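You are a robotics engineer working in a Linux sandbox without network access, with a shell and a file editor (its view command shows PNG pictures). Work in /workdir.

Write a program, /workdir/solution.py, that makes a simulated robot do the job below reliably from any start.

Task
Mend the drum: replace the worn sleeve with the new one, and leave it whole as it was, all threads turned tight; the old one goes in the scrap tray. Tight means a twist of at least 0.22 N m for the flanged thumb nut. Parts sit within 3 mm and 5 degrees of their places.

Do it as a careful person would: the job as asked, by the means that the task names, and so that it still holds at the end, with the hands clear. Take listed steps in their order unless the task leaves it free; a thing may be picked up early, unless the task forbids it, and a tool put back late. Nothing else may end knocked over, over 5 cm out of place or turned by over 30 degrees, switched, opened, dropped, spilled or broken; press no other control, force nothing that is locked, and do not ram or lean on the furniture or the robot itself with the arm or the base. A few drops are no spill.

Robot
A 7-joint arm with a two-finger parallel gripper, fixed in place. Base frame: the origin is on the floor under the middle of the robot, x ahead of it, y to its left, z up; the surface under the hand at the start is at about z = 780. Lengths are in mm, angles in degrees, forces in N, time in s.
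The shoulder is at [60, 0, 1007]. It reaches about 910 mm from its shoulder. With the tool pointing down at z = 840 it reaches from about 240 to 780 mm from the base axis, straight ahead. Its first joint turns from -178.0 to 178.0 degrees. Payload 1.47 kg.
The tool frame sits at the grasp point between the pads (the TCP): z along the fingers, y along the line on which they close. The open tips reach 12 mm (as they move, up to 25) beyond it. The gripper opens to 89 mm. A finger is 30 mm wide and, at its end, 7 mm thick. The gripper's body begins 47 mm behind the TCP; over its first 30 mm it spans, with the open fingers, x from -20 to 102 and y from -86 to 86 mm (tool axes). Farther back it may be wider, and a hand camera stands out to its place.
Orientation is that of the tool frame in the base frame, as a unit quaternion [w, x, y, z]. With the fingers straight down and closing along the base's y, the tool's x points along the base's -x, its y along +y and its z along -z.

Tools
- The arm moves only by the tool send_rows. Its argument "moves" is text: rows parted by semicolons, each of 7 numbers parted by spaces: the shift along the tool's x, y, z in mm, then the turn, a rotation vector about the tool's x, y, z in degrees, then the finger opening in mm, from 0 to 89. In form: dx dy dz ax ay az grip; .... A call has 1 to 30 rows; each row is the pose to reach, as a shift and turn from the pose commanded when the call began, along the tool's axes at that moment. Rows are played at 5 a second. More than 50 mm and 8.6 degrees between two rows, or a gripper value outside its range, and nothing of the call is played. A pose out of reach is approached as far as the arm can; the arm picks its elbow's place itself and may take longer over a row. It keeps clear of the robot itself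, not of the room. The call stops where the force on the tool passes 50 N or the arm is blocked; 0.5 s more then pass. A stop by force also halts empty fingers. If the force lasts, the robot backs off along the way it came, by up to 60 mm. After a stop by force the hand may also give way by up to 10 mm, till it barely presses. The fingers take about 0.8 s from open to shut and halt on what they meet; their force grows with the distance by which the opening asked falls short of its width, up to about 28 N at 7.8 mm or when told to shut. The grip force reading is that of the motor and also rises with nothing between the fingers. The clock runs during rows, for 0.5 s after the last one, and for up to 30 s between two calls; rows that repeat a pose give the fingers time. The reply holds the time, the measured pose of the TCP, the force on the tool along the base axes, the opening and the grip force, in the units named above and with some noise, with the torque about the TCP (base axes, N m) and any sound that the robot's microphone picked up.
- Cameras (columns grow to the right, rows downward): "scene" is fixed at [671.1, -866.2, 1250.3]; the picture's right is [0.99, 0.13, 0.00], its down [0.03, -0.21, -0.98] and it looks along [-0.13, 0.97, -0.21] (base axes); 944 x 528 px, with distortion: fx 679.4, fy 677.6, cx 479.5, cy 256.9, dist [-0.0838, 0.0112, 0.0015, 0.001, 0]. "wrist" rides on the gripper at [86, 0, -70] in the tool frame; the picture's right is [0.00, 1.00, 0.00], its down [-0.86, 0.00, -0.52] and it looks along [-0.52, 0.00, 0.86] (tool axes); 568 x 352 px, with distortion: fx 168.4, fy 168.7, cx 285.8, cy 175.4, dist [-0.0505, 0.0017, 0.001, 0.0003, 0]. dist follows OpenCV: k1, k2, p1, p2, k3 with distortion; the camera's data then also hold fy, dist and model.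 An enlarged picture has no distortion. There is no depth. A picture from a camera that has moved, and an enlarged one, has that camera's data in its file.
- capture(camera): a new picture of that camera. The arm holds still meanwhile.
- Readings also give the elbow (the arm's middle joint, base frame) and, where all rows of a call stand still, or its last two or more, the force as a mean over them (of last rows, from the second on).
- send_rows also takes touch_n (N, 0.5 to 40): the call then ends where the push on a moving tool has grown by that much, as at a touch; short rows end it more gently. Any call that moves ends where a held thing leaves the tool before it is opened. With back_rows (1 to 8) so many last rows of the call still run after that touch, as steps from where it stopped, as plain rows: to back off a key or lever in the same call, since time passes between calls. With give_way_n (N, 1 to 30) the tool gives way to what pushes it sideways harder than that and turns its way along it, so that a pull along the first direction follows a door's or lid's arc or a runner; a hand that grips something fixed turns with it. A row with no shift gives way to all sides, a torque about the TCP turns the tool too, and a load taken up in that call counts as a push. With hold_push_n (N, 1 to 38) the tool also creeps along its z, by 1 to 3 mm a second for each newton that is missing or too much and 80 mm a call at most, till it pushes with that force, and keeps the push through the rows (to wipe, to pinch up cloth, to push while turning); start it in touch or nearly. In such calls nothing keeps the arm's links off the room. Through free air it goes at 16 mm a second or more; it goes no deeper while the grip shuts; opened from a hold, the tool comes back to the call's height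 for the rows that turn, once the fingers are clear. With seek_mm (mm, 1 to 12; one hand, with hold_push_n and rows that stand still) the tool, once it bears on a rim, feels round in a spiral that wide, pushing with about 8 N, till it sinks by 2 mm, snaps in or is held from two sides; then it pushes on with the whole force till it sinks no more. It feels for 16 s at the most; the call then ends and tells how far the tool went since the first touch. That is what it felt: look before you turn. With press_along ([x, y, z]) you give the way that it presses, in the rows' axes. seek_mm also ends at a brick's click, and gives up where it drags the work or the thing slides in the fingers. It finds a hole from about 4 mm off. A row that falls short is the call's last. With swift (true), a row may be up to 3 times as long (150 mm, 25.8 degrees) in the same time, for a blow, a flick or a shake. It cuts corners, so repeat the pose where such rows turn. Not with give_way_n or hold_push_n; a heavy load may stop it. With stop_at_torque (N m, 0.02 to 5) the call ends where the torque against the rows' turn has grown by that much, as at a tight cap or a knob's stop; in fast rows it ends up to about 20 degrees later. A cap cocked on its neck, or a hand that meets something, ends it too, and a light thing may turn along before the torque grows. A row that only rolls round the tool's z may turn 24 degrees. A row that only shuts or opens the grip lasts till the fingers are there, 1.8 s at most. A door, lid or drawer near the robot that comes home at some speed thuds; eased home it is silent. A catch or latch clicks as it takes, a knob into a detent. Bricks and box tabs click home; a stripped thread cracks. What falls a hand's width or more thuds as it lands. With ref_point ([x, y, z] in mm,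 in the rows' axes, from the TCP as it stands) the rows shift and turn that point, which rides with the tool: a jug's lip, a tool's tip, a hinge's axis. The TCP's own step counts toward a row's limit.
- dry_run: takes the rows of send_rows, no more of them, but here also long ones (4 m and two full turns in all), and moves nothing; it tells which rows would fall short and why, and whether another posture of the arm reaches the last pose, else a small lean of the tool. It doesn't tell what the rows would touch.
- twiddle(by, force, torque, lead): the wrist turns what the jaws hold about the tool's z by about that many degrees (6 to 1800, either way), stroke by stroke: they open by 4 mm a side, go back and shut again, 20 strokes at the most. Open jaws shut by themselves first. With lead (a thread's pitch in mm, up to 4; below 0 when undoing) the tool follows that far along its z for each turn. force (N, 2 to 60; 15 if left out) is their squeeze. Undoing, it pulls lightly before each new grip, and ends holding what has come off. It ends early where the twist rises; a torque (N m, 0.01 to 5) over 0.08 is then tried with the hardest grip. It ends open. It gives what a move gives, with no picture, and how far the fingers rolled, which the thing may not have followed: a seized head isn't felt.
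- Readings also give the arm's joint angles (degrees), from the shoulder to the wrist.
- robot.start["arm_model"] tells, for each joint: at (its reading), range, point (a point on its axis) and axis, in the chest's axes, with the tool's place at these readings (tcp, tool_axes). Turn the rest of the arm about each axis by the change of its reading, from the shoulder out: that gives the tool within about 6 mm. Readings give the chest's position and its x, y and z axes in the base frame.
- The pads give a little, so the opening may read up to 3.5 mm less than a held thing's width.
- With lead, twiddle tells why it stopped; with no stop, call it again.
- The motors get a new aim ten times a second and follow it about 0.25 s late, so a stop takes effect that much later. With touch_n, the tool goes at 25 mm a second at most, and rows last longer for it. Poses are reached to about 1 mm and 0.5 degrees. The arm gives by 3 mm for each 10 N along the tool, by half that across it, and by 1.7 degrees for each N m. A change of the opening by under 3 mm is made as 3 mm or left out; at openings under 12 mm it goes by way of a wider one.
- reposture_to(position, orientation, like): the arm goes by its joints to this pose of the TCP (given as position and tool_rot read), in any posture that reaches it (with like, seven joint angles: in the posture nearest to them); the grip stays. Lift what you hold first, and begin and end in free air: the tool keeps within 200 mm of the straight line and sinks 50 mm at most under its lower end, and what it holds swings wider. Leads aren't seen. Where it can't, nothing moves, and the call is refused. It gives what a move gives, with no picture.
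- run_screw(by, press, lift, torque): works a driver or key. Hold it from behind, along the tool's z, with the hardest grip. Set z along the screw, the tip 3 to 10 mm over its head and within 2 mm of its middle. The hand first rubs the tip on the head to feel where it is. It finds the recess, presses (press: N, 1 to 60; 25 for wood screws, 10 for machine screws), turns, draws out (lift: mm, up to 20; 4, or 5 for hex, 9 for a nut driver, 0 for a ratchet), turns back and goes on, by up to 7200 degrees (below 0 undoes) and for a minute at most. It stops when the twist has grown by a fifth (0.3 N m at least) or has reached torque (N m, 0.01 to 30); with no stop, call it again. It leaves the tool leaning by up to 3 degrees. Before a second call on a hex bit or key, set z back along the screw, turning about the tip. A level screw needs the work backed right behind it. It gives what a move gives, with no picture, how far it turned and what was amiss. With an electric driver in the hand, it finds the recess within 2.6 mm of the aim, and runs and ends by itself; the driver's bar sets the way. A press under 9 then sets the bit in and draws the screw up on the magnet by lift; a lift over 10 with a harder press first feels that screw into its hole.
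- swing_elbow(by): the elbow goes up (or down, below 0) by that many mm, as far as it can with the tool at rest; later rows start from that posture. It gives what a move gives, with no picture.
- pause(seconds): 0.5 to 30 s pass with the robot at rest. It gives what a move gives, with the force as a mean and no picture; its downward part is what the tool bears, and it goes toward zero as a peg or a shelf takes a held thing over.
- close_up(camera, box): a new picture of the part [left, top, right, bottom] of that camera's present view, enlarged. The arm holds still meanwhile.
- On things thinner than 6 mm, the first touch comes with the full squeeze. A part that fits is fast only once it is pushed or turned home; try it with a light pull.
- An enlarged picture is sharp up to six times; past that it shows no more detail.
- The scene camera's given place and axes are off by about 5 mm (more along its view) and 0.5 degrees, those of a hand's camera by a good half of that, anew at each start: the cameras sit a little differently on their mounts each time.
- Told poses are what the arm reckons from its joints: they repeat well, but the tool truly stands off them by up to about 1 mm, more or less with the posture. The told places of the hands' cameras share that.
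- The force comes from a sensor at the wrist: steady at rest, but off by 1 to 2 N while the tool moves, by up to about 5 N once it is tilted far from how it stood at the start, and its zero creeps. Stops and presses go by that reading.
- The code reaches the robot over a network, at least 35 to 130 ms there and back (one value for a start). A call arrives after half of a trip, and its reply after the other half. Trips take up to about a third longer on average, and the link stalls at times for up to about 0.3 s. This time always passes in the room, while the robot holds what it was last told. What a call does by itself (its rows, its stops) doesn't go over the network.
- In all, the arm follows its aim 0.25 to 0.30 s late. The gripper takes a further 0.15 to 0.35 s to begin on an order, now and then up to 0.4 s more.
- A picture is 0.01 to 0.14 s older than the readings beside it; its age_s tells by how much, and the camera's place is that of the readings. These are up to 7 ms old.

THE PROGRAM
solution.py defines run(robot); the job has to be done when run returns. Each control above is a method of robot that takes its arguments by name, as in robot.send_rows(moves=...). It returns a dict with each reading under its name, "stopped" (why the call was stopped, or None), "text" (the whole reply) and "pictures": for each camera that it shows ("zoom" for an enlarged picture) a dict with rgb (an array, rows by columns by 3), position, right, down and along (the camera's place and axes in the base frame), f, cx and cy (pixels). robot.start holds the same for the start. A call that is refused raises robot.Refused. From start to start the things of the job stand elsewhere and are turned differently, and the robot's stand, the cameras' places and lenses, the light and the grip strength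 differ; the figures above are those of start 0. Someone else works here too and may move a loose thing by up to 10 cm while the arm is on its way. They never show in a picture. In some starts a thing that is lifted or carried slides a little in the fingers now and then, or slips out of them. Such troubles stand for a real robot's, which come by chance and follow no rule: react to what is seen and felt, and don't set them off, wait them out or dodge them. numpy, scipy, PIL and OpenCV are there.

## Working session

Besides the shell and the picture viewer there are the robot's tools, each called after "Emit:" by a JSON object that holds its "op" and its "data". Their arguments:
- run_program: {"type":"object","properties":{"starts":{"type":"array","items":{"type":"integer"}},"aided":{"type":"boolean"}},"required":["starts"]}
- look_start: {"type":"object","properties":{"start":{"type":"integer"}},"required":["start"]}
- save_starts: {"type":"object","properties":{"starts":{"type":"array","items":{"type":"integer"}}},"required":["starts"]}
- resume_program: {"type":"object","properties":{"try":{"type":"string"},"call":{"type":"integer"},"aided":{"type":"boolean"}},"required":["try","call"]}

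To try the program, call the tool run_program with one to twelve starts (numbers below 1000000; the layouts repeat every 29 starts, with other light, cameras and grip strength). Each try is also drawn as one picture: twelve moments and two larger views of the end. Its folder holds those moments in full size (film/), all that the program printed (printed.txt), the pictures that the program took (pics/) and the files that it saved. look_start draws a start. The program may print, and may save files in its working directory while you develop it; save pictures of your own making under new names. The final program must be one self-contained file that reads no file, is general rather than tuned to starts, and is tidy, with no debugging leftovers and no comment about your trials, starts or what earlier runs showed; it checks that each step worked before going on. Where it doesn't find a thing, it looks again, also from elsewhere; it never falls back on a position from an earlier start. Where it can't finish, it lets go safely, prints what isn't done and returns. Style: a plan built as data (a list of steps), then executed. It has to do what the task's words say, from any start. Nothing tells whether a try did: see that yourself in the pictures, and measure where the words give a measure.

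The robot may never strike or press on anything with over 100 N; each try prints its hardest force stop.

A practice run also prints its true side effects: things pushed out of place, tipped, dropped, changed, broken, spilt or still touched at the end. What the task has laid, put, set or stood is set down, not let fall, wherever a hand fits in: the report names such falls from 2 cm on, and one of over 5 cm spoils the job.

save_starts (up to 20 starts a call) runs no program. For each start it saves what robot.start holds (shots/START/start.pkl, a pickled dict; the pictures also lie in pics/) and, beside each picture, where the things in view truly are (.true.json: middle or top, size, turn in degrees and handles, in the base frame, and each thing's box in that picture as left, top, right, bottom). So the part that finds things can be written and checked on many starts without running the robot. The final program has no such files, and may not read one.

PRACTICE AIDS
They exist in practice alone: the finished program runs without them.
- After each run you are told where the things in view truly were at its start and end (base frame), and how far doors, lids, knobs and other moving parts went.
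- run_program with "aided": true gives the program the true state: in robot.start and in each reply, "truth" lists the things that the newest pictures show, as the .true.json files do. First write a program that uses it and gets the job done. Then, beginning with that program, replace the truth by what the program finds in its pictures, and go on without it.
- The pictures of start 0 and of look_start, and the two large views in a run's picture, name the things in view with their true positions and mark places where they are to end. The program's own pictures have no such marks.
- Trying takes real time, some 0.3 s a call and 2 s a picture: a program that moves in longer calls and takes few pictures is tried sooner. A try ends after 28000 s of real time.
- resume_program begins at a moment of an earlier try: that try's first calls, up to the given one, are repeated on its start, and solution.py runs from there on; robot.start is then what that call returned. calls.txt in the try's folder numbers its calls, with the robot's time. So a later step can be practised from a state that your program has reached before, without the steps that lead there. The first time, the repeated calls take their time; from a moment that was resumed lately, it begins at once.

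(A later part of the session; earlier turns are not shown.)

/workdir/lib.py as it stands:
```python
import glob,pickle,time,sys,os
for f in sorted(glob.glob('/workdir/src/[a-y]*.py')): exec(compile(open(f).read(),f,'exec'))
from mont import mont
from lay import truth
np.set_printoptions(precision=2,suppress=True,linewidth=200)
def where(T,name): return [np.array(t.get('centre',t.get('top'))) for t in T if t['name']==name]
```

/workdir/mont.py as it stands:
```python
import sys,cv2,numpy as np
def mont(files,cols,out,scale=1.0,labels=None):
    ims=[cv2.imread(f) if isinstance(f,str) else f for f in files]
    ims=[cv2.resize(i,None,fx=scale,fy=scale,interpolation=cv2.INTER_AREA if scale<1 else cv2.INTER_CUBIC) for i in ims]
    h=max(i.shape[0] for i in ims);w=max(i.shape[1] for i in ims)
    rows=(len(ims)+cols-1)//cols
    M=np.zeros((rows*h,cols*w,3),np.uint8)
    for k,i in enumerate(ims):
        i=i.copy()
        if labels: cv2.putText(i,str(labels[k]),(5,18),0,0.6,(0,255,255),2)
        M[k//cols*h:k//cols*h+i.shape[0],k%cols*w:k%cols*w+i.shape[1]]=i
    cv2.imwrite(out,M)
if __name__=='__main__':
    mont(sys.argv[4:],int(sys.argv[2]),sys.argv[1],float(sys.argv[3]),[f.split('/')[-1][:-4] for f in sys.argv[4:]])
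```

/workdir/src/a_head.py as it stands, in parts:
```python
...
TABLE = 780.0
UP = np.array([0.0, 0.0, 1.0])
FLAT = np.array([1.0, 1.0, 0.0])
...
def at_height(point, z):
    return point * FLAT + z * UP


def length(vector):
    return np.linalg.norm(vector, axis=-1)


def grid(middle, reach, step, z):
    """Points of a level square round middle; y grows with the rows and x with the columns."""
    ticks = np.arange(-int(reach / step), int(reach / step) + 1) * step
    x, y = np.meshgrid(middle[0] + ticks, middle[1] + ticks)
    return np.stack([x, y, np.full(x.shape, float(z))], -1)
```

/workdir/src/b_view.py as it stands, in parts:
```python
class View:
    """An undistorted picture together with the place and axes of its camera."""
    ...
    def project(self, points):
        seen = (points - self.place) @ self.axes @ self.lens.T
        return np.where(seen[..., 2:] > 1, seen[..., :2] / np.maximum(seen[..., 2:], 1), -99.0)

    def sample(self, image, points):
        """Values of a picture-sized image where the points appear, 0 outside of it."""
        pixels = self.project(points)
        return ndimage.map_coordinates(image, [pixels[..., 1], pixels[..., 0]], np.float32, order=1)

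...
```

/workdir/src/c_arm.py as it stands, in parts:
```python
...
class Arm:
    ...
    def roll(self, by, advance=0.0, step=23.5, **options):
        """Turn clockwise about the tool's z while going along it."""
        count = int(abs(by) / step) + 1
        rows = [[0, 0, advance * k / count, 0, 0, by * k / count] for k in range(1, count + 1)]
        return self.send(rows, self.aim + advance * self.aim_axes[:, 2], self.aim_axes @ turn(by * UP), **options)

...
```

Emit:
{"op": "run_program", "data": {"starts": [12,13,14,15,16,17,18,19,20,21,22,23], "aided": true}}

```text
start 12: the program ran to its end; ended at 35 s after 40 calls; force stops 0; side effects: none; picture: runs/009_start12/film.png
truly, at the start (base frame, mm): arbor block middle [350.0, 490.0, 867.0], turned -24.0 degrees; new sleeve middle [389.0, 530.0, 820.0], turned -49.0 degrees; spacer ring middle [350.0, 489.0, 848.0], turned -20.0 degrees; blue sleeve middle [350.0, 490.0, 870.0], turned -20.0 degrees; spacer ring middle [351.0, 490.0, 892.0], turned -20.0 degrees; yellow sleeve middle [351.0, 490.0, 914.0], turned -20.0 degrees; flanged thumb nut middle [350.0, 490.0, 940.0], turned -19.0 degrees; worn sleeve middle [350.0, 489.0, 826.0], turned -21.0 degrees; scrap top [107.0, 707.0, 784.0], turned -19.0 degrees; wooden holder middle [458.0, 31.0, 859.0], turned -41.0 degrees; wooden holder middle [463.0, 158.0, 859.0], turned 52.0 degrees; wooden holder middle [547.0, 98.0, 859.0], turned -39.0 degrees; wooden holder middle [527.0, 244.0, 859.0], turned 57.0 degrees; wooden holder middle [542.0, -30.0, 859.0], turned 48.0 degrees; wooden holder middle [612.0, 185.0, 859.0], turned -35.0 degrees
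truly, at the end (base frame, mm): arbor block middle [350.0, 490.0, 867.0], turned -24.0 degrees; new sleeve middle [389.0, 530.0, 820.0], turned -49.0 degrees; spacer ring middle [350.0, 489.0, 848.0], turned -20.0 degrees; blue sleeve middle [350.0, 490.0, 870.0], turned -20.0 degrees; spacer ring middle [351.0, 490.0, 892.0], turned -20.0 degrees; yellow sleeve middle [351.0, 490.0, 914.0], turned -20.0 degrees; flanged thumb nut middle [350.0, 490.0, 940.0], turned -19.0 degrees; worn sleeve middle [350.0, 489.0, 826.0], turned -21.0 degrees; scrap top [107.0, 707.0, 784.0], turned -19.0 degrees; wooden holder middle [155.0, 495.0, 859.0], turned -45.0 degrees; leaflet middle [365.0, 789.0, 913.0], turned -48.0 degrees; wooden holder middle [527.0, 244.0, 859.0], turned 57.0 degrees; wooden holder middle [614.0, 313.0, 859.0], turned 50.0 degrees; wooden holder middle [463.0, 158.0, 859.0], turned 52.0 degrees; scrap tray middle [107.0, 707.0, 797.0], turned -19.0 degrees; wooden holder middle [612.0, 185.0, 859.0], turned -35.0 degrees
[-5 -1  3  7 12 16 20 20 16 12  8  3 -1 -5 13 -3 26 25 25]

start 13: the program ran to its end; ended at 39 s after 40 calls; force stops 0; side effects: none; picture: runs/009_start13/film.png
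truly, at the start (base frame, mm): arbor block middle [402.0, -456.0, 867.0], turned -159.0 degrees; new sleeve middle [364.0, -568.0, 796.0], turned -142.0 degrees; spacer ring middle [402.0, -456.0, 848.0], turned -159.0 degrees; blue sleeve middle [402.0, -456.0, 870.0], turned -159.0 degrees; spacer ring middle [402.0, -456.0, 892.0], turned -159.0 degrees; yellow sleeve middle [402.0, -456.0, 914.0], turned -159.0 degrees; flanged thumb nut middle [402.0, -456.0, 940.0], turned -159.0 degrees; worn sleeve middle [402.0, -456.0, 826.0], turned -159.0 degrees; scrap top [567.0, -283.0, 784.0], turned -156.0 degrees; wooden holder middle [354.0, -297.0, 859.0], turned -135.0 degrees; scrap tray middle [567.0, -283.0, 797.0], turned -156.0 degrees
truly, at the end (base frame, mm): arbor block middle [402.0, -456.0, 867.0], turned -159.0 degrees; new sleeve middle [364.0, -568.0, 796.0], turned -142.0 degrees; spacer ring middle [402.0, -456.0, 848.0], turned -159.0 degrees; blue sleeve middle [402.0, -456.0, 870.0], turned -159.0 degrees; spacer ring middle [402.0, -456.0, 892.0], turned -159.0 degrees; yellow sleeve middle [402.0, -456.0, 914.0], turned -159.0 degrees; flanged thumb nut middle [402.0, -456.0, 940.0], turned -159.0 degrees; worn sleeve middle [402.0, -456.0, 826.0], turned -159.0 degrees; wooden holder middle [354.0, -297.0, 859.0], turned -135.0 degrees; leaflet middle [604.0, -545.0, 913.0], turned -136.0 degrees; scrap tray middle [567.0, -283.0, 797.0], turned -156.0 degrees; wooden holder middle [103.0, -668.0, 859.0], turned -33.0 degrees; wooden holder middle [171.0, -755.0, 859.0], turned -40.0 degrees; wooden holder middle [17.0, -605.0, 859.0], turned -38.0 degrees
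[ -4  -1   2   6   9  12  15  19  14  11   6   1  -4  -7   8 -10  21  18
  18]

start 14: the program ran to its end; ended at 34 s after 40 calls; force stops 0; side effects: none; picture: runs/009_start14/film.png
truly, at the start (base frame, mm): arbor block middle [648.0, 146.0, 867.0], turned -98.0 degrees; new sleeve middle [681.0, 23.0, 796.0], turned -69.0 degrees; spacer ring middle [648.0, 146.0, 848.0], turned -98.0 degrees; blue sleeve middle [648.0, 146.0, 870.0], turned -98.0 degrees; spacer ring middle [648.0, 146.0, 892.0], turned -98.0 degrees; yellow sleeve middle [648.0, 146.0, 914.0], turned -98.0 degrees; flanged thumb nut middle [648.0, 146.0, 940.0], turned -98.0 degrees; worn sleeve middle [648.0, 146.0, 826.0], turned -98.0 degrees; scrap top [669.0, 323.0, 784.0], turned -84.0 degrees; wooden holder middle [489.0, -316.0, 859.0], turned 7.0 degrees; wooden holder middle [396.0, -402.0, 859.0], turned -86.0 degrees; wooden holder middle [595.0, -300.0, 859.0], turned 12.0 degrees; wooden holder middle [506.0, -418.0, 859.0], turned -84.0 degrees; wooden holder middle [412.0, -505.0, 859.0], turned 3.0 degrees; wooden holder middle [613.0, -402.0, 859.0], turned -80.0 degrees; wooden holder middle [522.0, -512.0, 859.0], turned -85.0 degrees
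truly, at the end (base frame, mm): arbor block middle [648.0, 146.0, 867.0], turned -98.0 degrees; new sleeve middle [681.0, 23.0, 796.0], turned -69.0 degrees; spacer ring middle [648.0, 146.0, 848.0], turned -98.0 degrees; blue sleeve middle [648.0, 146.0, 870.0], turned -98.0 degrees; spacer ring middle [648.0, 146.0, 892.0], turned -98.0 degrees; yellow sleeve middle [648.0, 146.0, 914.0], turned -98.0 degrees; flanged thumb nut middle [648.0, 146.0, 940.0], turned -98.0 degrees; worn sleeve middle [648.0, 146.0, 826.0], turned -98.0 degrees; wooden holder middle [510.0, 140.0, 859.0], turned -90.0 degrees; leaflet middle [869.0, 198.0, 913.0], turned -92.0 degrees; scrap tray middle [669.0, 323.0, 797.0], turned -84.0 degrees; long plinth middle [1049.0, 270.0, 860.0], turned -71.0 degrees
[11 14 18 21 24 28 31 28 23 19 14 10  5  0 16  0 37 32 32]

start 15: the program ran to its end; ended at 37 s after 40 calls; force stops 0; side effects: none; picture: runs/009_start15/film.png
truly, at the start (base frame, mm): arbor block middle [495.0, 111.0, 867.0], turned -87.0 degrees; new sleeve middle [497.0, -38.0, 796.0], turned -89.0 degrees; spacer ring middle [495.0, 111.0, 848.0], turned -87.0 degrees; blue sleeve middle [495.0, 111.0, 870.0], turned -87.0 degrees; spacer ring middle [495.0, 111.0, 892.0], turned -87.0 degrees; yellow sleeve middle [495.0, 111.0, 914.0], turned -87.0 degrees; flanged thumb nut middle [495.0, 111.0, 940.0], turned -87.0 degrees; worn sleeve middle [495.0, 111.0, 826.0], turned -87.0 degrees; scrap top [506.0, 431.0, 784.0], turned -92.0 degrees; wooden holder middle [360.0, 140.0, 859.0], turned -90.0 degrees
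truly, at the end (base frame, mm): arbor block middle [495.0, 111.0, 867.0], turned -87.0 degrees; new sleeve middle [497.0, -38.0, 796.0], turned -89.0 degrees; spacer ring middle [495.0, 111.0, 848.0], turned -87.0 degrees; blue sleeve middle [495.0, 111.0, 870.0], turned -87.0 degrees; spacer ring middle [495.0, 111.0, 892.0], turned -87.0 degrees; yellow sleeve middle [495.0, 111.0, 914.0], turned -87.0 degrees; flanged thumb nut middle [495.0, 111.0, 940.0], turned -87.0 degrees; worn sleeve middle [495.0, 111.0, 826.0], turned -87.0 degrees; wooden holder middle [360.0, 140.0, 859.0], turned -90.0 degrees; leaflet middle [709.0, 196.0, 913.0], turned -90.0 degrees; scrap tray middle [506.0, 431.0, 797.0], turned -92.0 degrees; wooden holder middle [445.0, -300.0, 859.0], turned 12.0 degrees
[-1  3  7 11 14 18 22 21 16 12  7  3 -2 -6  8 13  4 16 16]

start 16: the program ran to its end; ended at 35 s after 40 calls; force stops 0; side effects: none; picture: runs/009_start16/film.png
truly, at the start (base frame, mm): arbor block middle [307.0, -612.0, 867.0], turned -129.0 degrees; new sleeve middle [138.0, -794.0, 796.0], turned -126.0 degrees; spacer ring middle [307.0, -612.0, 848.0], turned -129.0 degrees; blue sleeve middle [307.0, -612.0, 870.0], turned -129.0 degrees; spacer ring middle [307.0, -612.0, 892.0], turned -129.0 degrees; yellow sleeve middle [307.0, -612.0, 914.0], turned -129.0 degrees; flanged thumb nut middle [307.0, -612.0, 940.0], turned -129.0 degrees; worn sleeve middle [307.0, -612.0, 826.0], turned -129.0 degrees; scrap top [412.0, -479.0, 784.0], turned -109.0 degrees; wooden holder middle [141.0, -580.0, 859.0], turned -135.0 degrees
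truly, at the end (base frame, mm): arbor block middle [307.0, -612.0, 867.0], turned -129.0 degrees; new sleeve middle [138.0, -794.0, 796.0], turned -126.0 degrees; spacer ring middle [307.0, -612.0, 848.0], turned -129.0 degrees; blue sleeve middle [307.0, -612.0, 870.0], turned -129.0 degrees; spacer ring middle [307.0, -612.0, 892.0], turned -129.0 degrees; yellow sleeve middle [307.0, -612.0, 914.0], turned -129.0 degrees; flanged thumb nut middle [307.0, -612.0, 940.0], turned -129.0 degrees; worn sleeve middle [307.0, -612.0, 826.0], turned -129.0 degrees; scrap top [412.0, -479.0, 784.0], turned -109.0 degrees; wooden holder middle [141.0, -580.0, 859.0], turned -135.0 degrees; scrap tray middle [412.0, -479.0, 797.0], turned -109.0 degrees; leaflet middle [415.0, -797.0, 913.0], turned -137.0 degrees
[  3   5   8  10  12  14  16  18  13   8   5   0  -5  -9   1 -17  19  12
  12]

start 17: the program ran to its end; ended at 36 s after 40 calls; force stops 0; side effects: none; picture: runs/009_start17/film.png
truly, at the start (base frame, mm): arbor block middle [664.0, 191.0, 867.0], turned -63.0 degrees; new sleeve middle [770.0, 179.0, 796.0], turned -69.0 degrees; spacer ring middle [664.0, 191.0, 848.0], turned -63.0 degrees; blue sleeve middle [664.0, 191.0, 870.0], turned -63.0 degrees; spacer ring middle [664.0, 191.0, 892.0], turned -63.0 degrees; yellow sleeve middle [664.0, 191.0, 914.0], turned -63.0 degrees; flanged thumb nut middle [664.0, 191.0, 940.0], turned -63.0 degrees; worn sleeve middle [664.0, 191.0, 826.0], turned -63.0 degrees; scrap top [449.0, 429.0, 784.0], turned -24.0 degrees; wooden holder middle [509.0, 142.0, 859.0], turned -45.0 degrees
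truly, at the end (base frame, mm): arbor block middle [664.0, 191.0, 867.0], turned -63.0 degrees; new sleeve middle [770.0, 179.0, 796.0], turned -69.0 degrees; spacer ring middle [664.0, 191.0, 848.0], turned -63.0 degrees; blue sleeve middle [664.0, 191.0, 870.0], turned -63.0 degrees; spacer ring middle [664.0, 191.0, 892.0], turned -63.0 degrees; yellow sleeve middle [664.0, 191.0, 914.0], turned -63.0 degrees; flanged thumb nut middle [664.0, 191.0, 940.0], turned -63.0 degrees; worn sleeve middle [664.0, 191.0, 826.0], turned -63.0 degrees; wooden holder middle [509.0, 142.0, 859.0], turned -45.0 degrees; leaflet middle [737.0, 428.0, 913.0], turned -45.0 degrees; scrap tray middle [449.0, 429.0, 797.0], turned -24.0 degrees; wooden holder middle [880.0, -109.0, 859.0], turned 57.0 degrees; wooden holder middle [968.0, -40.0, 859.0], turned 50.0 degrees; wooden holder middle [817.0, -195.0, 859.0], turned 52.0 degrees
[  0   3   7  10  13  16  20  20  15  10   6   2  -3  -7   5 -14  24  18
  18]

start 18: the program ran to its end; ended at 34 s after 40 calls; force stops 0; side effects: none; picture: runs/009_start18/film.png
truly, at the start (base frame, mm): arbor block middle [314.0, 580.0, 867.0], turned -45.0 degrees; new sleeve middle [419.0, 517.0, 796.0], turned -28.0 degrees; spacer ring middle [314.0, 580.0, 848.0], turned -45.0 degrees; blue sleeve middle [314.0, 580.0, 870.0], turned -45.0 degrees; spacer ring middle [314.0, 580.0, 892.0], turned -45.0 degrees; yellow sleeve middle [314.0, 580.0, 914.0], turned -45.0 degrees; flanged thumb nut middle [314.0, 580.0, 940.0], turned -45.0 degrees; worn sleeve middle [314.0, 580.0, 826.0], turned -45.0 degrees; scrap top [46.0, 786.0, 784.0], turned -46.0 degrees; wooden holder middle [527.0, 244.0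, 859.0], turned 57.0 degrees; wooden holder middle [463.0, 158.0, 859.0], turned 52.0 degrees; wooden holder middle [155.0, 495.0, 859.0], turned -45.0 degrees; wooden holder middle [614.0, 313.0, 859.0], turned 50.0 degrees; wooden holder middle [547.0, 98.0, 859.0], turned -39.0 degrees; wooden holder middle [612.0, 185.0, 859.0], turned -35.0 degrees; wooden holder middle [458.0, 31.0, 859.0], turned -41.0 degrees
truly, at the end (base frame, mm): arbor block middle [314.0, 580.0, 867.0], turned -45.0 degrees; new sleeve middle [419.0, 517.0, 796.0], turned -28.0 degrees; spacer ring middle [314.0, 580.0, 848.0], turned -45.0 degrees; blue sleeve middle [314.0, 580.0, 870.0], turned -45.0 degrees; spacer ring middle [314.0, 580.0, 892.0], turned -45.0 degrees; yellow sleeve middle [314.0, 580.0, 914.0], turned -45.0 degrees; flanged thumb nut middle [314.0, 580.0, 940.0], turned -45.0 degrees; worn sleeve middle [314.0, 580.0, 826.0], turned -45.0 degrees; wooden holder middle [155.0, 495.0, 859.0], turned -45.0 degrees; leaflet middle [385.0, 768.0, 913.0], turned -43.0 degrees; scrap tray middle [46.0, 786.0, 797.0], turned -46.0 degrees; wooden holder middle [527.0, 244.0, 859.0], turned 57.0 degrees; wooden holder middle [614.0, 313.0, 859.0], turned 50.0 degrees
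[ 2  6  9 13 17 20 24 20 16 12  8  2 -2 -6 13 -5 35 30 30]

start 19: the program ran to its end; ended at 33 s after 40 calls; force stops 0; side effects: none; picture: runs/009_start19/film.png
truly, at the start (base frame, mm): arbor block middle [521.0, 290.0, 867.0], turned -129.0 degrees; new sleeve middle [544.0, 97.0, 796.0], turned -82.0 degrees; spacer ring middle [521.0, 290.0, 848.0], turned -129.0 degrees; blue sleeve middle [521.0, 290.0, 870.0], turned -129.0 degrees; spacer ring middle [521.0, 290.0, 892.0], turned -129.0 degrees; yellow sleeve middle [521.0, 290.0, 914.0], turned -129.0 degrees; flanged thumb nut middle [521.0, 290.0, 940.0], turned -129.0 degrees; worn sleeve middle [521.0, 290.0, 826.0], turned -129.0 degrees; scrap top [442.0, 485.0, 784.0], turned -105.0 degrees; wooden holder middle [360.0, 240.0, 859.0], turned -90.0 degrees; scrap tray middle [442.0, 485.0, 797.0], turned -105.0 degrees
truly, at the end (base frame, mm): arbor block middle [521.0, 290.0, 867.0], turned -129.0 degrees; new sleeve middle [544.0, 97.0, 796.0], turned -82.0 degrees; spacer ring middle [521.0, 290.0, 848.0], turned -129.0 degrees; blue sleeve middle [521.0, 290.0, 870.0], turned -129.0 degrees; spacer ring middle [521.0, 290.0, 892.0], turned -129.0 degrees; yellow sleeve middle [521.0, 290.0, 914.0], turned -129.0 degrees; flanged thumb nut middle [521.0, 290.0, 940.0], turned -129.0 degrees; worn sleeve middle [521.0, 290.0, 826.0], turned -129.0 degrees; wooden holder middle [360.0, 240.0, 859.0], turned -90.0 degrees; leaflet middle [722.0, 224.0, 913.0], turned -90.0 degrees; scrap tray middle [442.0, 485.0, 797.0], turned -105.0 degrees
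[ 0  4  8 12 15 19 23 22 17 13  8  4  0 -5 11  1 23 25 25]

start 20: the program ran to its end; ended at 36 s after 40 calls; force stops 0; side effects: none; picture: runs/009_start20/film.png
truly, at the start (base frame, mm): arbor block middle [21.0, -600.0, 867.0], turned -172.0 degrees; new sleeve middle [50.0, -644.0, 820.0], turned 166.0 degrees; spacer ring middle [21.0, -600.0, 848.0], turned -171.0 degrees; blue sleeve middle [21.0, -600.0, 870.0], turned -171.0 degrees; spacer ring middle [21.0, -600.0, 892.0], turned -171.0 degrees; yellow sleeve middle [21.0, -600.0, 914.0], turned -171.0 degrees; flanged thumb nut middle [21.0, -600.0, 940.0], turned -172.0 degrees; worn sleeve middle [21.0, -600.0, 826.0], turned -171.0 degrees; scrap top [318.0, -574.0, 784.0], turned -148.0 degrees; wooden holder middle [140.0, -460.0, 859.0], turned 180.0 degrees
truly, at the end (base frame, mm): arbor block middle [21.0, -600.0, 867.0], turned -172.0 degrees; new sleeve middle [50.0, -644.0, 820.0], turned 166.0 degrees; spacer ring middle [21.0, -600.0, 848.0], turned -171.0 degrees; blue sleeve middle [21.0, -600.0, 870.0], turned -171.0 degrees; spacer ring middle [21.0, -600.0, 892.0], turned -171.0 degrees; yellow sleeve middle [21.0, -600.0, 914.0], turned -171.0 degrees; flanged thumb nut middle [21.0, -600.0, 940.0], turned -172.0 degrees; worn sleeve middle [21.0, -600.0, 826.0], turned -171.0 degrees; scrap top [318.0, -574.0, 784.0], turned -148.0 degrees; wooden holder middle [140.0, -460.0, 859.0], turned 180.0 degrees; leaflet middle [169.0, -799.0, 913.0], turned -179.0 degrees; wooden holder middle [-300.0, -545.0, 859.0], turned -78.0 degrees; wooden holder middle [-313.0, -655.0, 859.0], turned -85.0 degrees; scrap tray middle [318.0, -574.0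, 797.0], turned -148.0 degrees; wooden holder middle [-316.0, -439.0, 859.0], turned -83.0 degrees
[-13 -10  -8  -5  -2   0   3   9   4   1  -4  -9 -13 -18  -5 -23  13   7
   7]

start 21: the program ran to its end; ended at 35 s after 40 calls; force stops 0; side effects: none; picture: runs/009_start21/film.png
truly, at the start (base frame, mm): arbor block middle [397.0, 515.0, 867.0], turned -47.0 degrees; new sleeve middle [490.0, 447.0, 796.0], turned -32.0 degrees; spacer ring middle [397.0, 515.0, 848.0], turned -47.0 degrees; blue sleeve middle [397.0, 515.0, 870.0], turned -47.0 degrees; spacer ring middle [397.0, 515.0, 892.0], turned -47.0 degrees; yellow sleeve middle [397.0, 515.0, 914.0], turned -47.0 degrees; flanged thumb nut middle [397.0, 515.0, 940.0], turned -47.0 degrees; worn sleeve middle [397.0, 515.0, 826.0], turned -47.0 degrees; scrap top [240.0, 670.0, 784.0], turned -54.0 degrees; wooden holder middle [262.0, 460.0, 859.0], turned -45.0 degrees
truly, at the end (base frame, mm): arbor block middle [397.0, 515.0, 867.0], turned -47.0 degrees; new sleeve middle [490.0, 447.0, 796.0], turned -32.0 degrees; spacer ring middle [397.0, 515.0, 848.0], turned -47.0 degrees; blue sleeve middle [397.0, 515.0, 870.0], turned -47.0 degrees; spacer ring middle [397.0, 515.0, 892.0], turned -47.0 degrees; yellow sleeve middle [397.0, 515.0, 914.0], turned -47.0 degrees; flanged thumb nut middle [397.0, 515.0, 940.0], turned -47.0 degrees; worn sleeve middle [397.0, 515.0, 826.0], turned -47.0 degrees; scrap top [240.0, 670.0, 784.0], turned -54.0 degrees; wooden holder middle [262.0, 460.0, 859.0], turned -45.0 degrees; leaflet middle [458.0, 755.0, 913.0], turned -43.0 degrees; scrap tray middle [240.0, 670.0, 797.0], turned -54.0 degrees; wooden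 holder middle [633.0, 209.0, 859.0], turned 57.0 degrees; wooden holder middle [720.0, 277.0, 859.0], turned 50.0 degrees
[ -8  -4   0   4   8  12  16  14  10   6   2  -2  -8 -12   0 -17  21  16
  16]

start 22: the program ran to its end; ended at 37 s after 40 calls; force stops 0; side effects: none; picture: runs/009_start22/film.png
truly, at the start (base frame, mm): arbor block middle [104.0, -665.0, 867.0], turned -129.0 degrees; new sleeve middle [172.0, -718.0, 796.0], turned -150.0 degrees; spacer ring middle [104.0, -665.0, 848.0], turned -129.0 degrees; blue sleeve middle [104.0, -665.0, 870.0], turned -129.0 degrees; spacer ring middle [104.0, -665.0, 892.0], turned -129.0 degrees; yellow sleeve middle [104.0, -665.0, 914.0], turned -129.0 degrees; flanged thumb nut middle [104.0, -665.0, 940.0], turned -129.0 degrees; worn sleeve middle [104.0, -665.0, 826.0], turned -129.0 degrees; scrap top [401.0, -458.0, 784.0], turned -129.0 degrees; wooden holder middle [142.0, -509.0, 859.0], turned -135.0 degrees
truly, at the end (base frame, mm): arbor block middle [104.0, -665.0, 867.0], turned -129.0 degrees; new sleeve middle [172.0, -718.0, 796.0], turned -150.0 degrees; spacer ring middle [104.0, -665.0, 848.0], turned -129.0 degrees; blue sleeve middle [104.0, -665.0, 870.0], turned -129.0 degrees; spacer ring middle [104.0, -665.0, 892.0], turned -129.0 degrees; yellow sleeve middle [104.0, -665.0, 914.0], turned -129.0 degrees; flanged thumb nut middle [104.0, -665.0, 940.0], turned -129.0 degrees; worn sleeve middle [104.0, -665.0, 826.0], turned -129.0 degrees; scrap top [401.0, -458.0, 784.0], turned -129.0 degrees; wooden holder middle [142.0, -509.0, 859.0], turned -135.0 degrees; wooden holder middle [-109.0, -880.0, 859.0], turned -33.0 degrees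; leaflet middle [373.0, -775.0, 913.0], turned -139.0 degrees; wooden holder middle [-196.0, -817.0, 859.0], turned -38.0 degrees; wooden holder middle [-41.0, -968.0, 859.0], turned -40.0 degrees; scrap tray middle [401.0, -458.0, 797.0], turned -129.0 degrees; wooden holder middle [-169.0, -965.0, 859.0], turned -125.0 degrees
[ -5  -3  -1   6   8  10  12  16  10   8   2  -3  -6 -12   0 -19  19  12
  12]

start 23: the program ran to its end; ended at 38 s after 40 calls; force stops 0; side effects: none; picture: runs/009_start23/film.png
truly, at the start (base frame, mm): arbor block middle [663.0, 30.0, 867.0], turned 17.0 degrees; new sleeve middle [794.0, 58.0, 796.0], turned 10.0 degrees; spacer ring middle [663.0, 30.0, 848.0], turned 17.0 degrees; blue sleeve middle [663.0, 30.0, 870.0], turned 17.0 degrees; spacer ring middle [663.0, 30.0, 892.0], turned 17.0 degrees; yellow sleeve middle [663.0, 30.0, 914.0], turned 17.0 degrees; flanged thumb nut middle [663.0, 30.0, 940.0], turned 17.0 degrees; worn sleeve middle [663.0, 30.0, 826.0], turned 17.0 degrees; scrap top [461.0, 4.0, 784.0], turned 17.0 degrees
truly, at the end (base frame, mm): arbor block middle [663.0, 30.0, 867.0], turned 17.0 degrees; new sleeve middle [794.0, 58.0, 796.0], turned 10.0 degrees; spacer ring middle [663.0, 30.0, 848.0], turned 17.0 degrees; blue sleeve middle [663.0, 30.0, 870.0], turned 17.0 degrees; spacer ring middle [663.0, 30.0, 892.0], turned 17.0 degrees; yellow sleeve middle [663.0, 30.0, 914.0], turned 17.0 degrees; flanged thumb nut middle [663.0, 30.0, 940.0], turned 17.0 degrees; worn sleeve middle [663.0, 30.0, 826.0], turned 17.0 degrees; wooden holder middle [660.0, -140.0, 859.0], turned 0.0 degrees; leaflet middle [630.0, 225.0, 913.0], turned 0.0 degrees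; scrap tray middle [461.0, 4.0, 797.0], turned 17.0 degrees
[ -5  -2   2   6   9  13  17  20  16  11   6   2  -3  -7   6 -12  26  21
  21]
```

```bash
cd /workdir; cat > m1.py <<'E'
from lib import *
hand=np.ones((352,568),np.uint8)
for sg in (1,-1):
    cv2.fillPoly(hand,[np.array([[285+sg*a,b] for a,b in [(50,197),(95,197),(150,255),(290,352),(0,352),(0,295),(68,295),(50,228)]])],0)
def stereo(a,b,step=2.0):
    along=(b.place-a.place)*FLAT; B=length(along); along/=B; across=np.cross(UP,along)
    g=grid([0,0],700,step,0); P=at_height(a.place,TABLE)+g[...,:1]*along+g[...,1:2]*across
    ims=[];ms=[]
    for v in (a,b):
        l=np.log(v.rgb.astype(np.float32).mean(-1)+15)
        w=v.sample(l,P); m=v.sample(hand.astype(np.float32),P)>0.99
        h=cv2.GaussianBlur(w,(0,0),0.8)-cv2.GaussianBlur(w,(0,0),4)
        h=h/np.sqrt(cv2.GaussianBlur(h*h,(0,0),3)+0.01**2)
        ims.append(np.clip(128+30*h*m,0,255).astype(np.uint8)); ms.append(m)
    sg=cv2.StereoSGBM_create(minDisparity=-32,numDisparities=112,blockSize=7,P1=600,P2=6000,disp12MaxDiff=1,preFilterCap=63,uniquenessRatio=8,speckleWindowSize=100,speckleRange=1,mode=cv2.STEREO_SGBM_MODE_HH4)
    d=sg.compute(*ims)/16.0
    ok=(d>=-32)&ms[0]&(b.sample(hand.astype(np.float32),P-d[...,None]*step*along)>.99)
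    d=d*step; H=a.place[2]-TABLE
    return np.where(ok,H*d/(B+d),np.nan),ims[0]
ims=[]
for s in (12,16,21):
    D=pickle.load(open(f'runs/009_start{s}/survey.pkl','rb'))
    V=[View(v['pic']) for v in D['views'][:14]]
    for k in (2,10):
        t=time.time(); h,im=stereo(V[k],V[k+1]); print(time.time()-t)
        c=cv2.applyColorMap(np.clip((np.nan_to_num(h)+50)/320*255,0,255).astype(np.uint8),cv2.COLORMAP_TURBO); c[np.isnan(h)]=255
        ims+=[cv2.cvtColor(im,cv2.COLOR_GRAY2BGR),c]
ims.append((V[2].rgb[...,::-1]*(0.6+0.4*hand[...,None])).astype(np.uint8))
mont(ims,4,'v/a.jpg',0.55)
E
python3 m1.py
```

```text
0.3551187515258789
0.30083489418029785
0.29402756690979004
0.2813408374786377
0.311967134475708
0.30088257789611816
```

View /workdir/v/a.jpg

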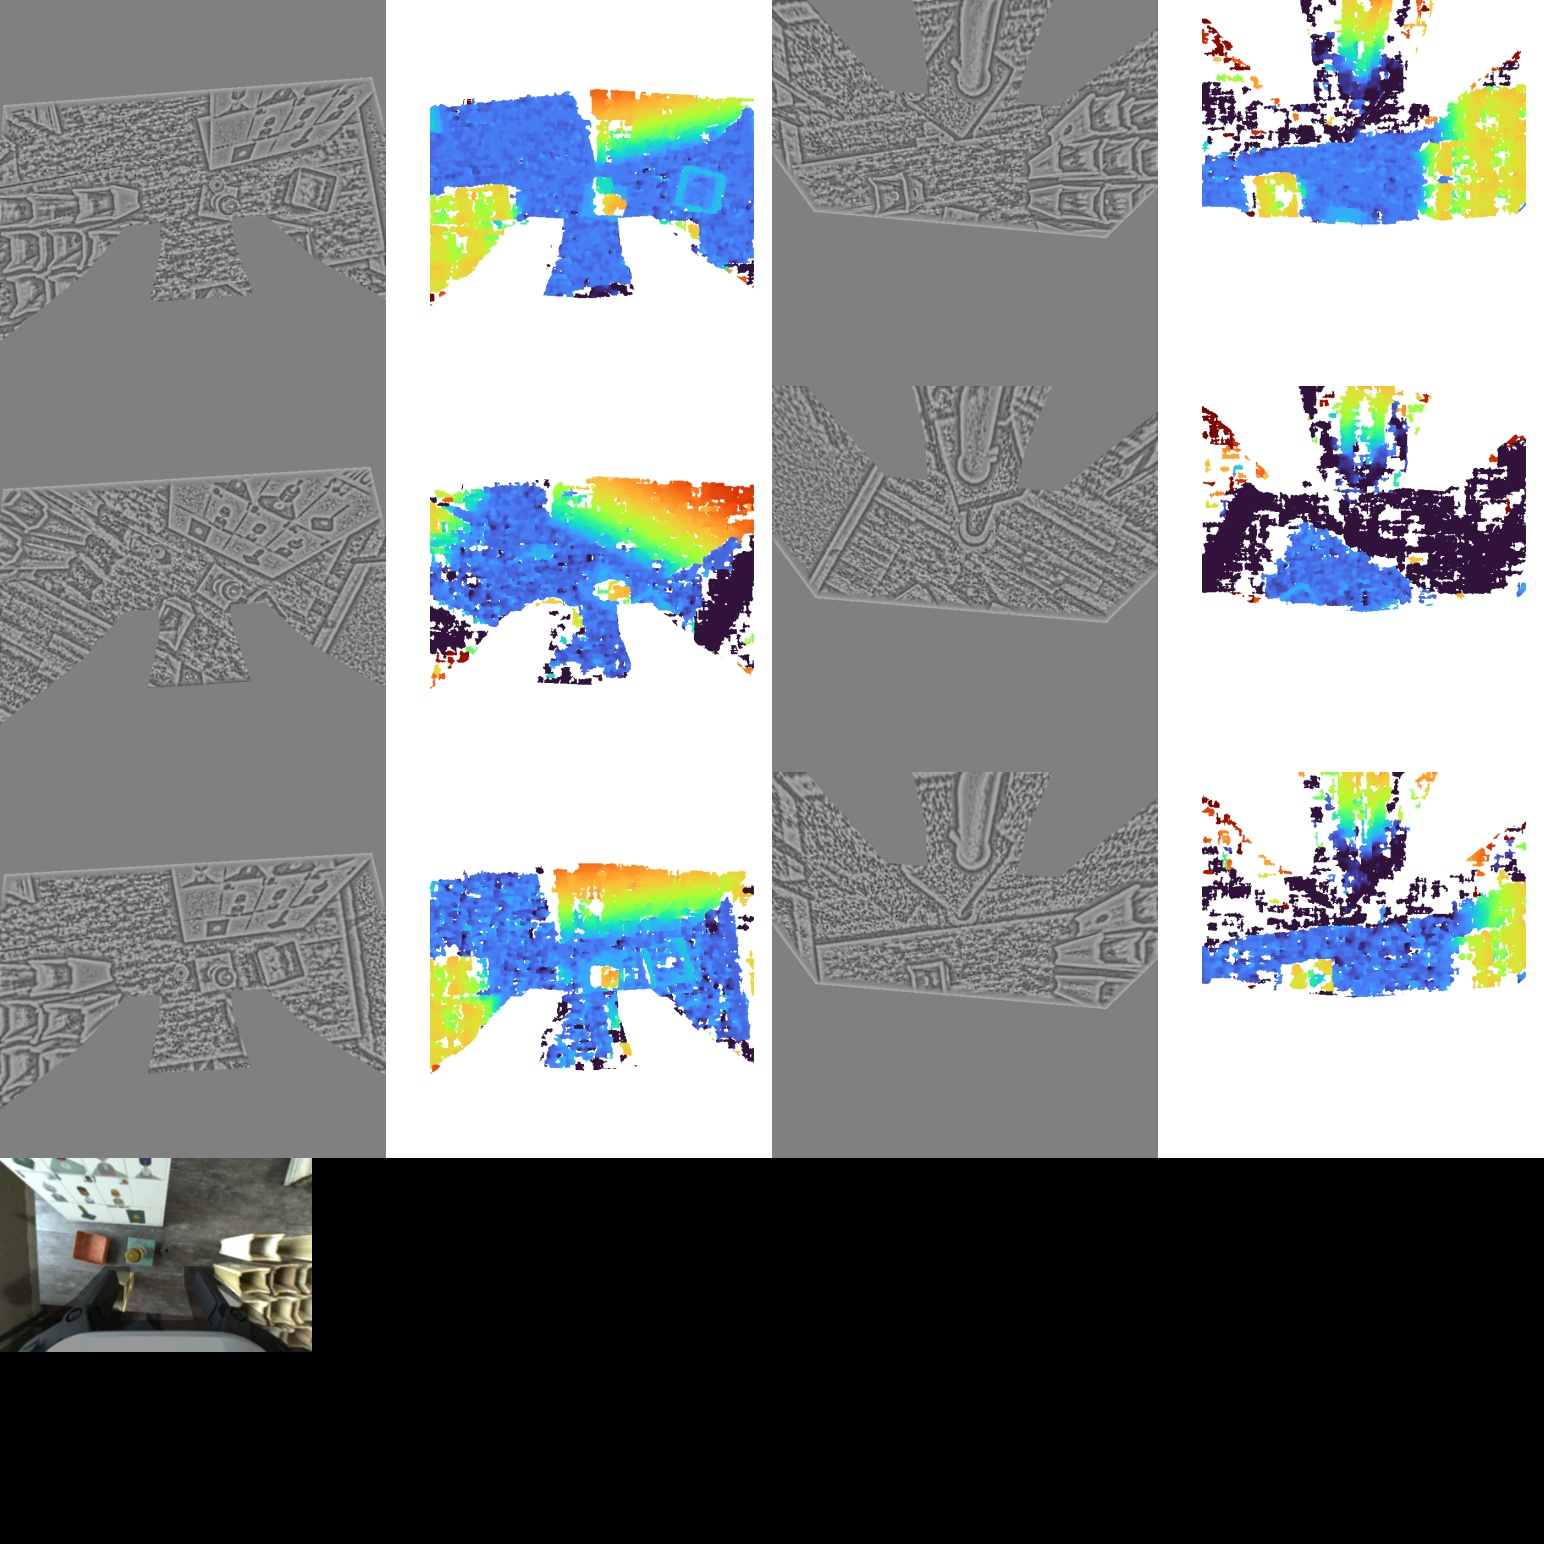

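```bash
cd /workdir; cat > src/d_map.py <<'E'
def hand_points(opening):
    """Points on the outline of the hand and its camera, in tool axes."""
    half, tip = opening / 2, np.interp(opening, [30, 50, 66, 89], [25.5, 23.5, 20, 12.5])
    knuckle = np.interp(opening, [0, 89], [62, 86])

    def box(x0, x1, z0, z1):
        return [(x0, z0), (x1, z0), (x1, z1), (x0, z1)]

    solids = [([(-16, tip - 41), (16, tip - 41), (16, tip - 2), (14, tip), (-14, tip), (-16, tip - 2)], half, half + 8),
              (box(-10, 10, tip - 55, tip - 14), half + 15, half + 15),
              (box(-9, 9, -50, tip - 52), half + 22, half + 30),
              (box(-8, 8, -72, -47), 58, knuckle),
              ([(-21, -47), (29, -47), (29, -85), (38, -120), (38, -160), (-38, -160), (-33, -100), (-23, -80)], 0, 51),
              (box(-56, -33, -118, -81), 0, 17),
              ([(75, -80), (97, -66), (109, -86), (87, -101), (37, -130)], 0, 15)]
    points = []
    for corners, inner, outer in solids:
        corners = np.array(corners, float)
        for a, b in zip(corners, np.roll(corners, 1, 0)):
            for x, z in np.linspace(a, b, int(length(b - a) / 10) + 1, endpoint=False):
                points += [(x, side * y, z) for y in np.linspace(inner, outer, int((outer - inner) / 11 + 1.9))
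                           for side in (-1, 1)]
    return np.unique(points, axis=0)


def open_sight(view, arm):
    """Mask of the pixels of a wrist picture that the hand does not hide."""
    points = hand_points(arm.width)
    points = points[(points[:, 2] > -100) & (points[:, 0] < 40)] @ arm.axes.T + arm.place
    mask = np.ones(view.rgb.shape[:2], np.float32)
    for pixel, depth in zip(view.project(points), (points - view.place) @ view.axes[:, 2]):
        if depth > 10:
            cv2.circle(mask, pixel.astype(int).tolist(), int(8 * view.lens[0, 0] / depth), 0, -1)
    return mask


class Relief:
    """Height of all that stands round a place, and the bare table there, from overlapping pictures."""
    CELL = 5.0
    REACH = 520.0
    LEVELS = np.arange(0.0, 281.0, 5.0)

    def __init__(self, pairs, middle):
        self.cells = grid(middle, self.REACH, self.CELL, TABLE)
        shape = (len(self.LEVELS), *self.cells.shape[:2])
        empty, surface = np.zeros(shape, np.int16), np.zeros(shape, np.int16)
        for one, other in pairs:
            lookup = self.match(one, other)
            for k, level in enumerate(self.LEVELS):
                stretch = (one.place[2] - TABLE) / (one.place[2] - TABLE - level)
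                above = level - lookup(one.place + (self.cells - one.place) * stretch)
                empty[k] += above > (15 if k else 80)
                surface[k] += np.abs(above) <= 15
        self.table = (surface[0] >= 2) & (surface[0] > 3 * empty[0])
        levels = self.LEVELS[:, None, None]
        lowest_air = np.where((empty >= 2) & (empty > surface), levels, self.LEVELS[-1] + 15).min(0)
        highest_solid = np.where((surface >= 3) & (surface > empty), levels, 0).max(0)
        self.height = ndimage.median_filter(np.maximum(lowest_air, highest_solid) - 12, 3)

    @staticmethod
    def match(one, other, step=2.0):
        """Stereo: gives for a point of the table's plane the height of what the first view sees there."""
        base = length((other.place - one.place) * FLAT)
        along = (other.place - one.place) * FLAT / base
        frame = np.array([along, np.cross(UP, along), UP])
        plane = at_height(one.place, TABLE) + grid([0, 0], 700, step, 0) @ frame
        textures = []
        for view in (one, other):
            grey = view.sample(np.log(view.rgb.mean(-1) + 15), plane)
            detail = cv2.GaussianBlur(grey, (0, 0), 0.8) - cv2.GaussianBlur(grey, (0, 0), 4)
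            detail /= np.sqrt(cv2.GaussianBlur(detail ** 2, (0, 0), 3) + 1e-4)
            textures.append(np.clip(128 + 30 * detail * view.sample(view.sight, plane), 0, 255).astype(np.uint8))
        matcher = cv2.StereoSGBM_create(-32, 112, 7, P1=600, P2=6000, disp12MaxDiff=1, preFilterCap=63,
                                        uniquenessRatio=8, speckleWindowSize=100, speckleRange=1,
                                        mode=cv2.STEREO_SGBM_MODE_HH4)
        shift = matcher.compute(*textures) / 16 * step
        valid = ((shift >= -32 * step) & (one.sample(one.sight, plane) > 0.99)
                 & (other.sample(other.sight, plane - shift[..., None] * along) > 0.99))
        heights = np.where(valid, (one.place[2] - TABLE) * shift / np.maximum(base + shift, 1), np.nan)

        def lookup(points):
            index = (points - plane[0, 0]) @ frame.T / step
            return ndimage.map_coordinates(heights, [index[..., 1], index[..., 0]], order=0, cval=np.nan)
        return lookup
E
cat > m2.py <<'E'
from lib import *
from types import SimpleNamespace as NS
def load(f):
    D=pickle.load(open(f,'rb')); V=[]
    for v in D['views']:
        w=View(v['pic']); w.sight=open_sight(w,NS(width=89,axes=v['axes'],place=v['place'])); w.tag=v['tag']; V.append(w)
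    T={}
    for v in D['views']:
        for t in v['truth']: T[(t['name'],tuple(t.get('centre',t.get('top'))))]=t
    return D,V,list(T.values())
def draw(R,T,k=2):
    im=cv2.applyColorMap(np.clip((R.height+50)/340*255,0,255).astype(np.uint8),cv2.COLORMAP_TURBO); im[R.table&(R.height<18)]=255
    im=cv2.resize(im,None,fx=k,fy=k,interpolation=cv2.INTER_NEAREST)
    for t in T:
        a=np.radians(t['yaw']);M=np.array([[np.cos(a),-np.sin(a)],[np.sin(a),np.cos(a)]])
        P=np.array([[1,1],[1,-1],[-1,-1],[-1,1]])*np.array(t['size'][:2])/2@M.T+t.get('centre',t.get('top'))[:2]
        cv2.polylines(im,[np.round(((P-R.cells[0,0,:2])/5+.5)*k).astype(np.int32)],True,(0,0,0),1)
    return im
if __name__=='__main__':
  ims=[]
  for f in sorted(glob.glob(f'runs/{sys.argv[1]}_*/survey.pkl')):
    D,V,T=load(f); t=time.time()
    P=[(V[k],V[k+1]) for k in range(13) if k!=6]; P+=[p[::-1] for p in P]
    R=Relief(P,where(T,'arbor block')[0]); print('%.1f'%(time.time()-t),end=' ')
    ims.append(draw(R,T))
  mont(ims,4,'v/a.png',0.9)
E
python3 m2.py 009
```

```text
11.3 11.1 11.6 11.4 11.0 14.0 12.9 12.5 10.9 10.7 10.2 10.5 
```

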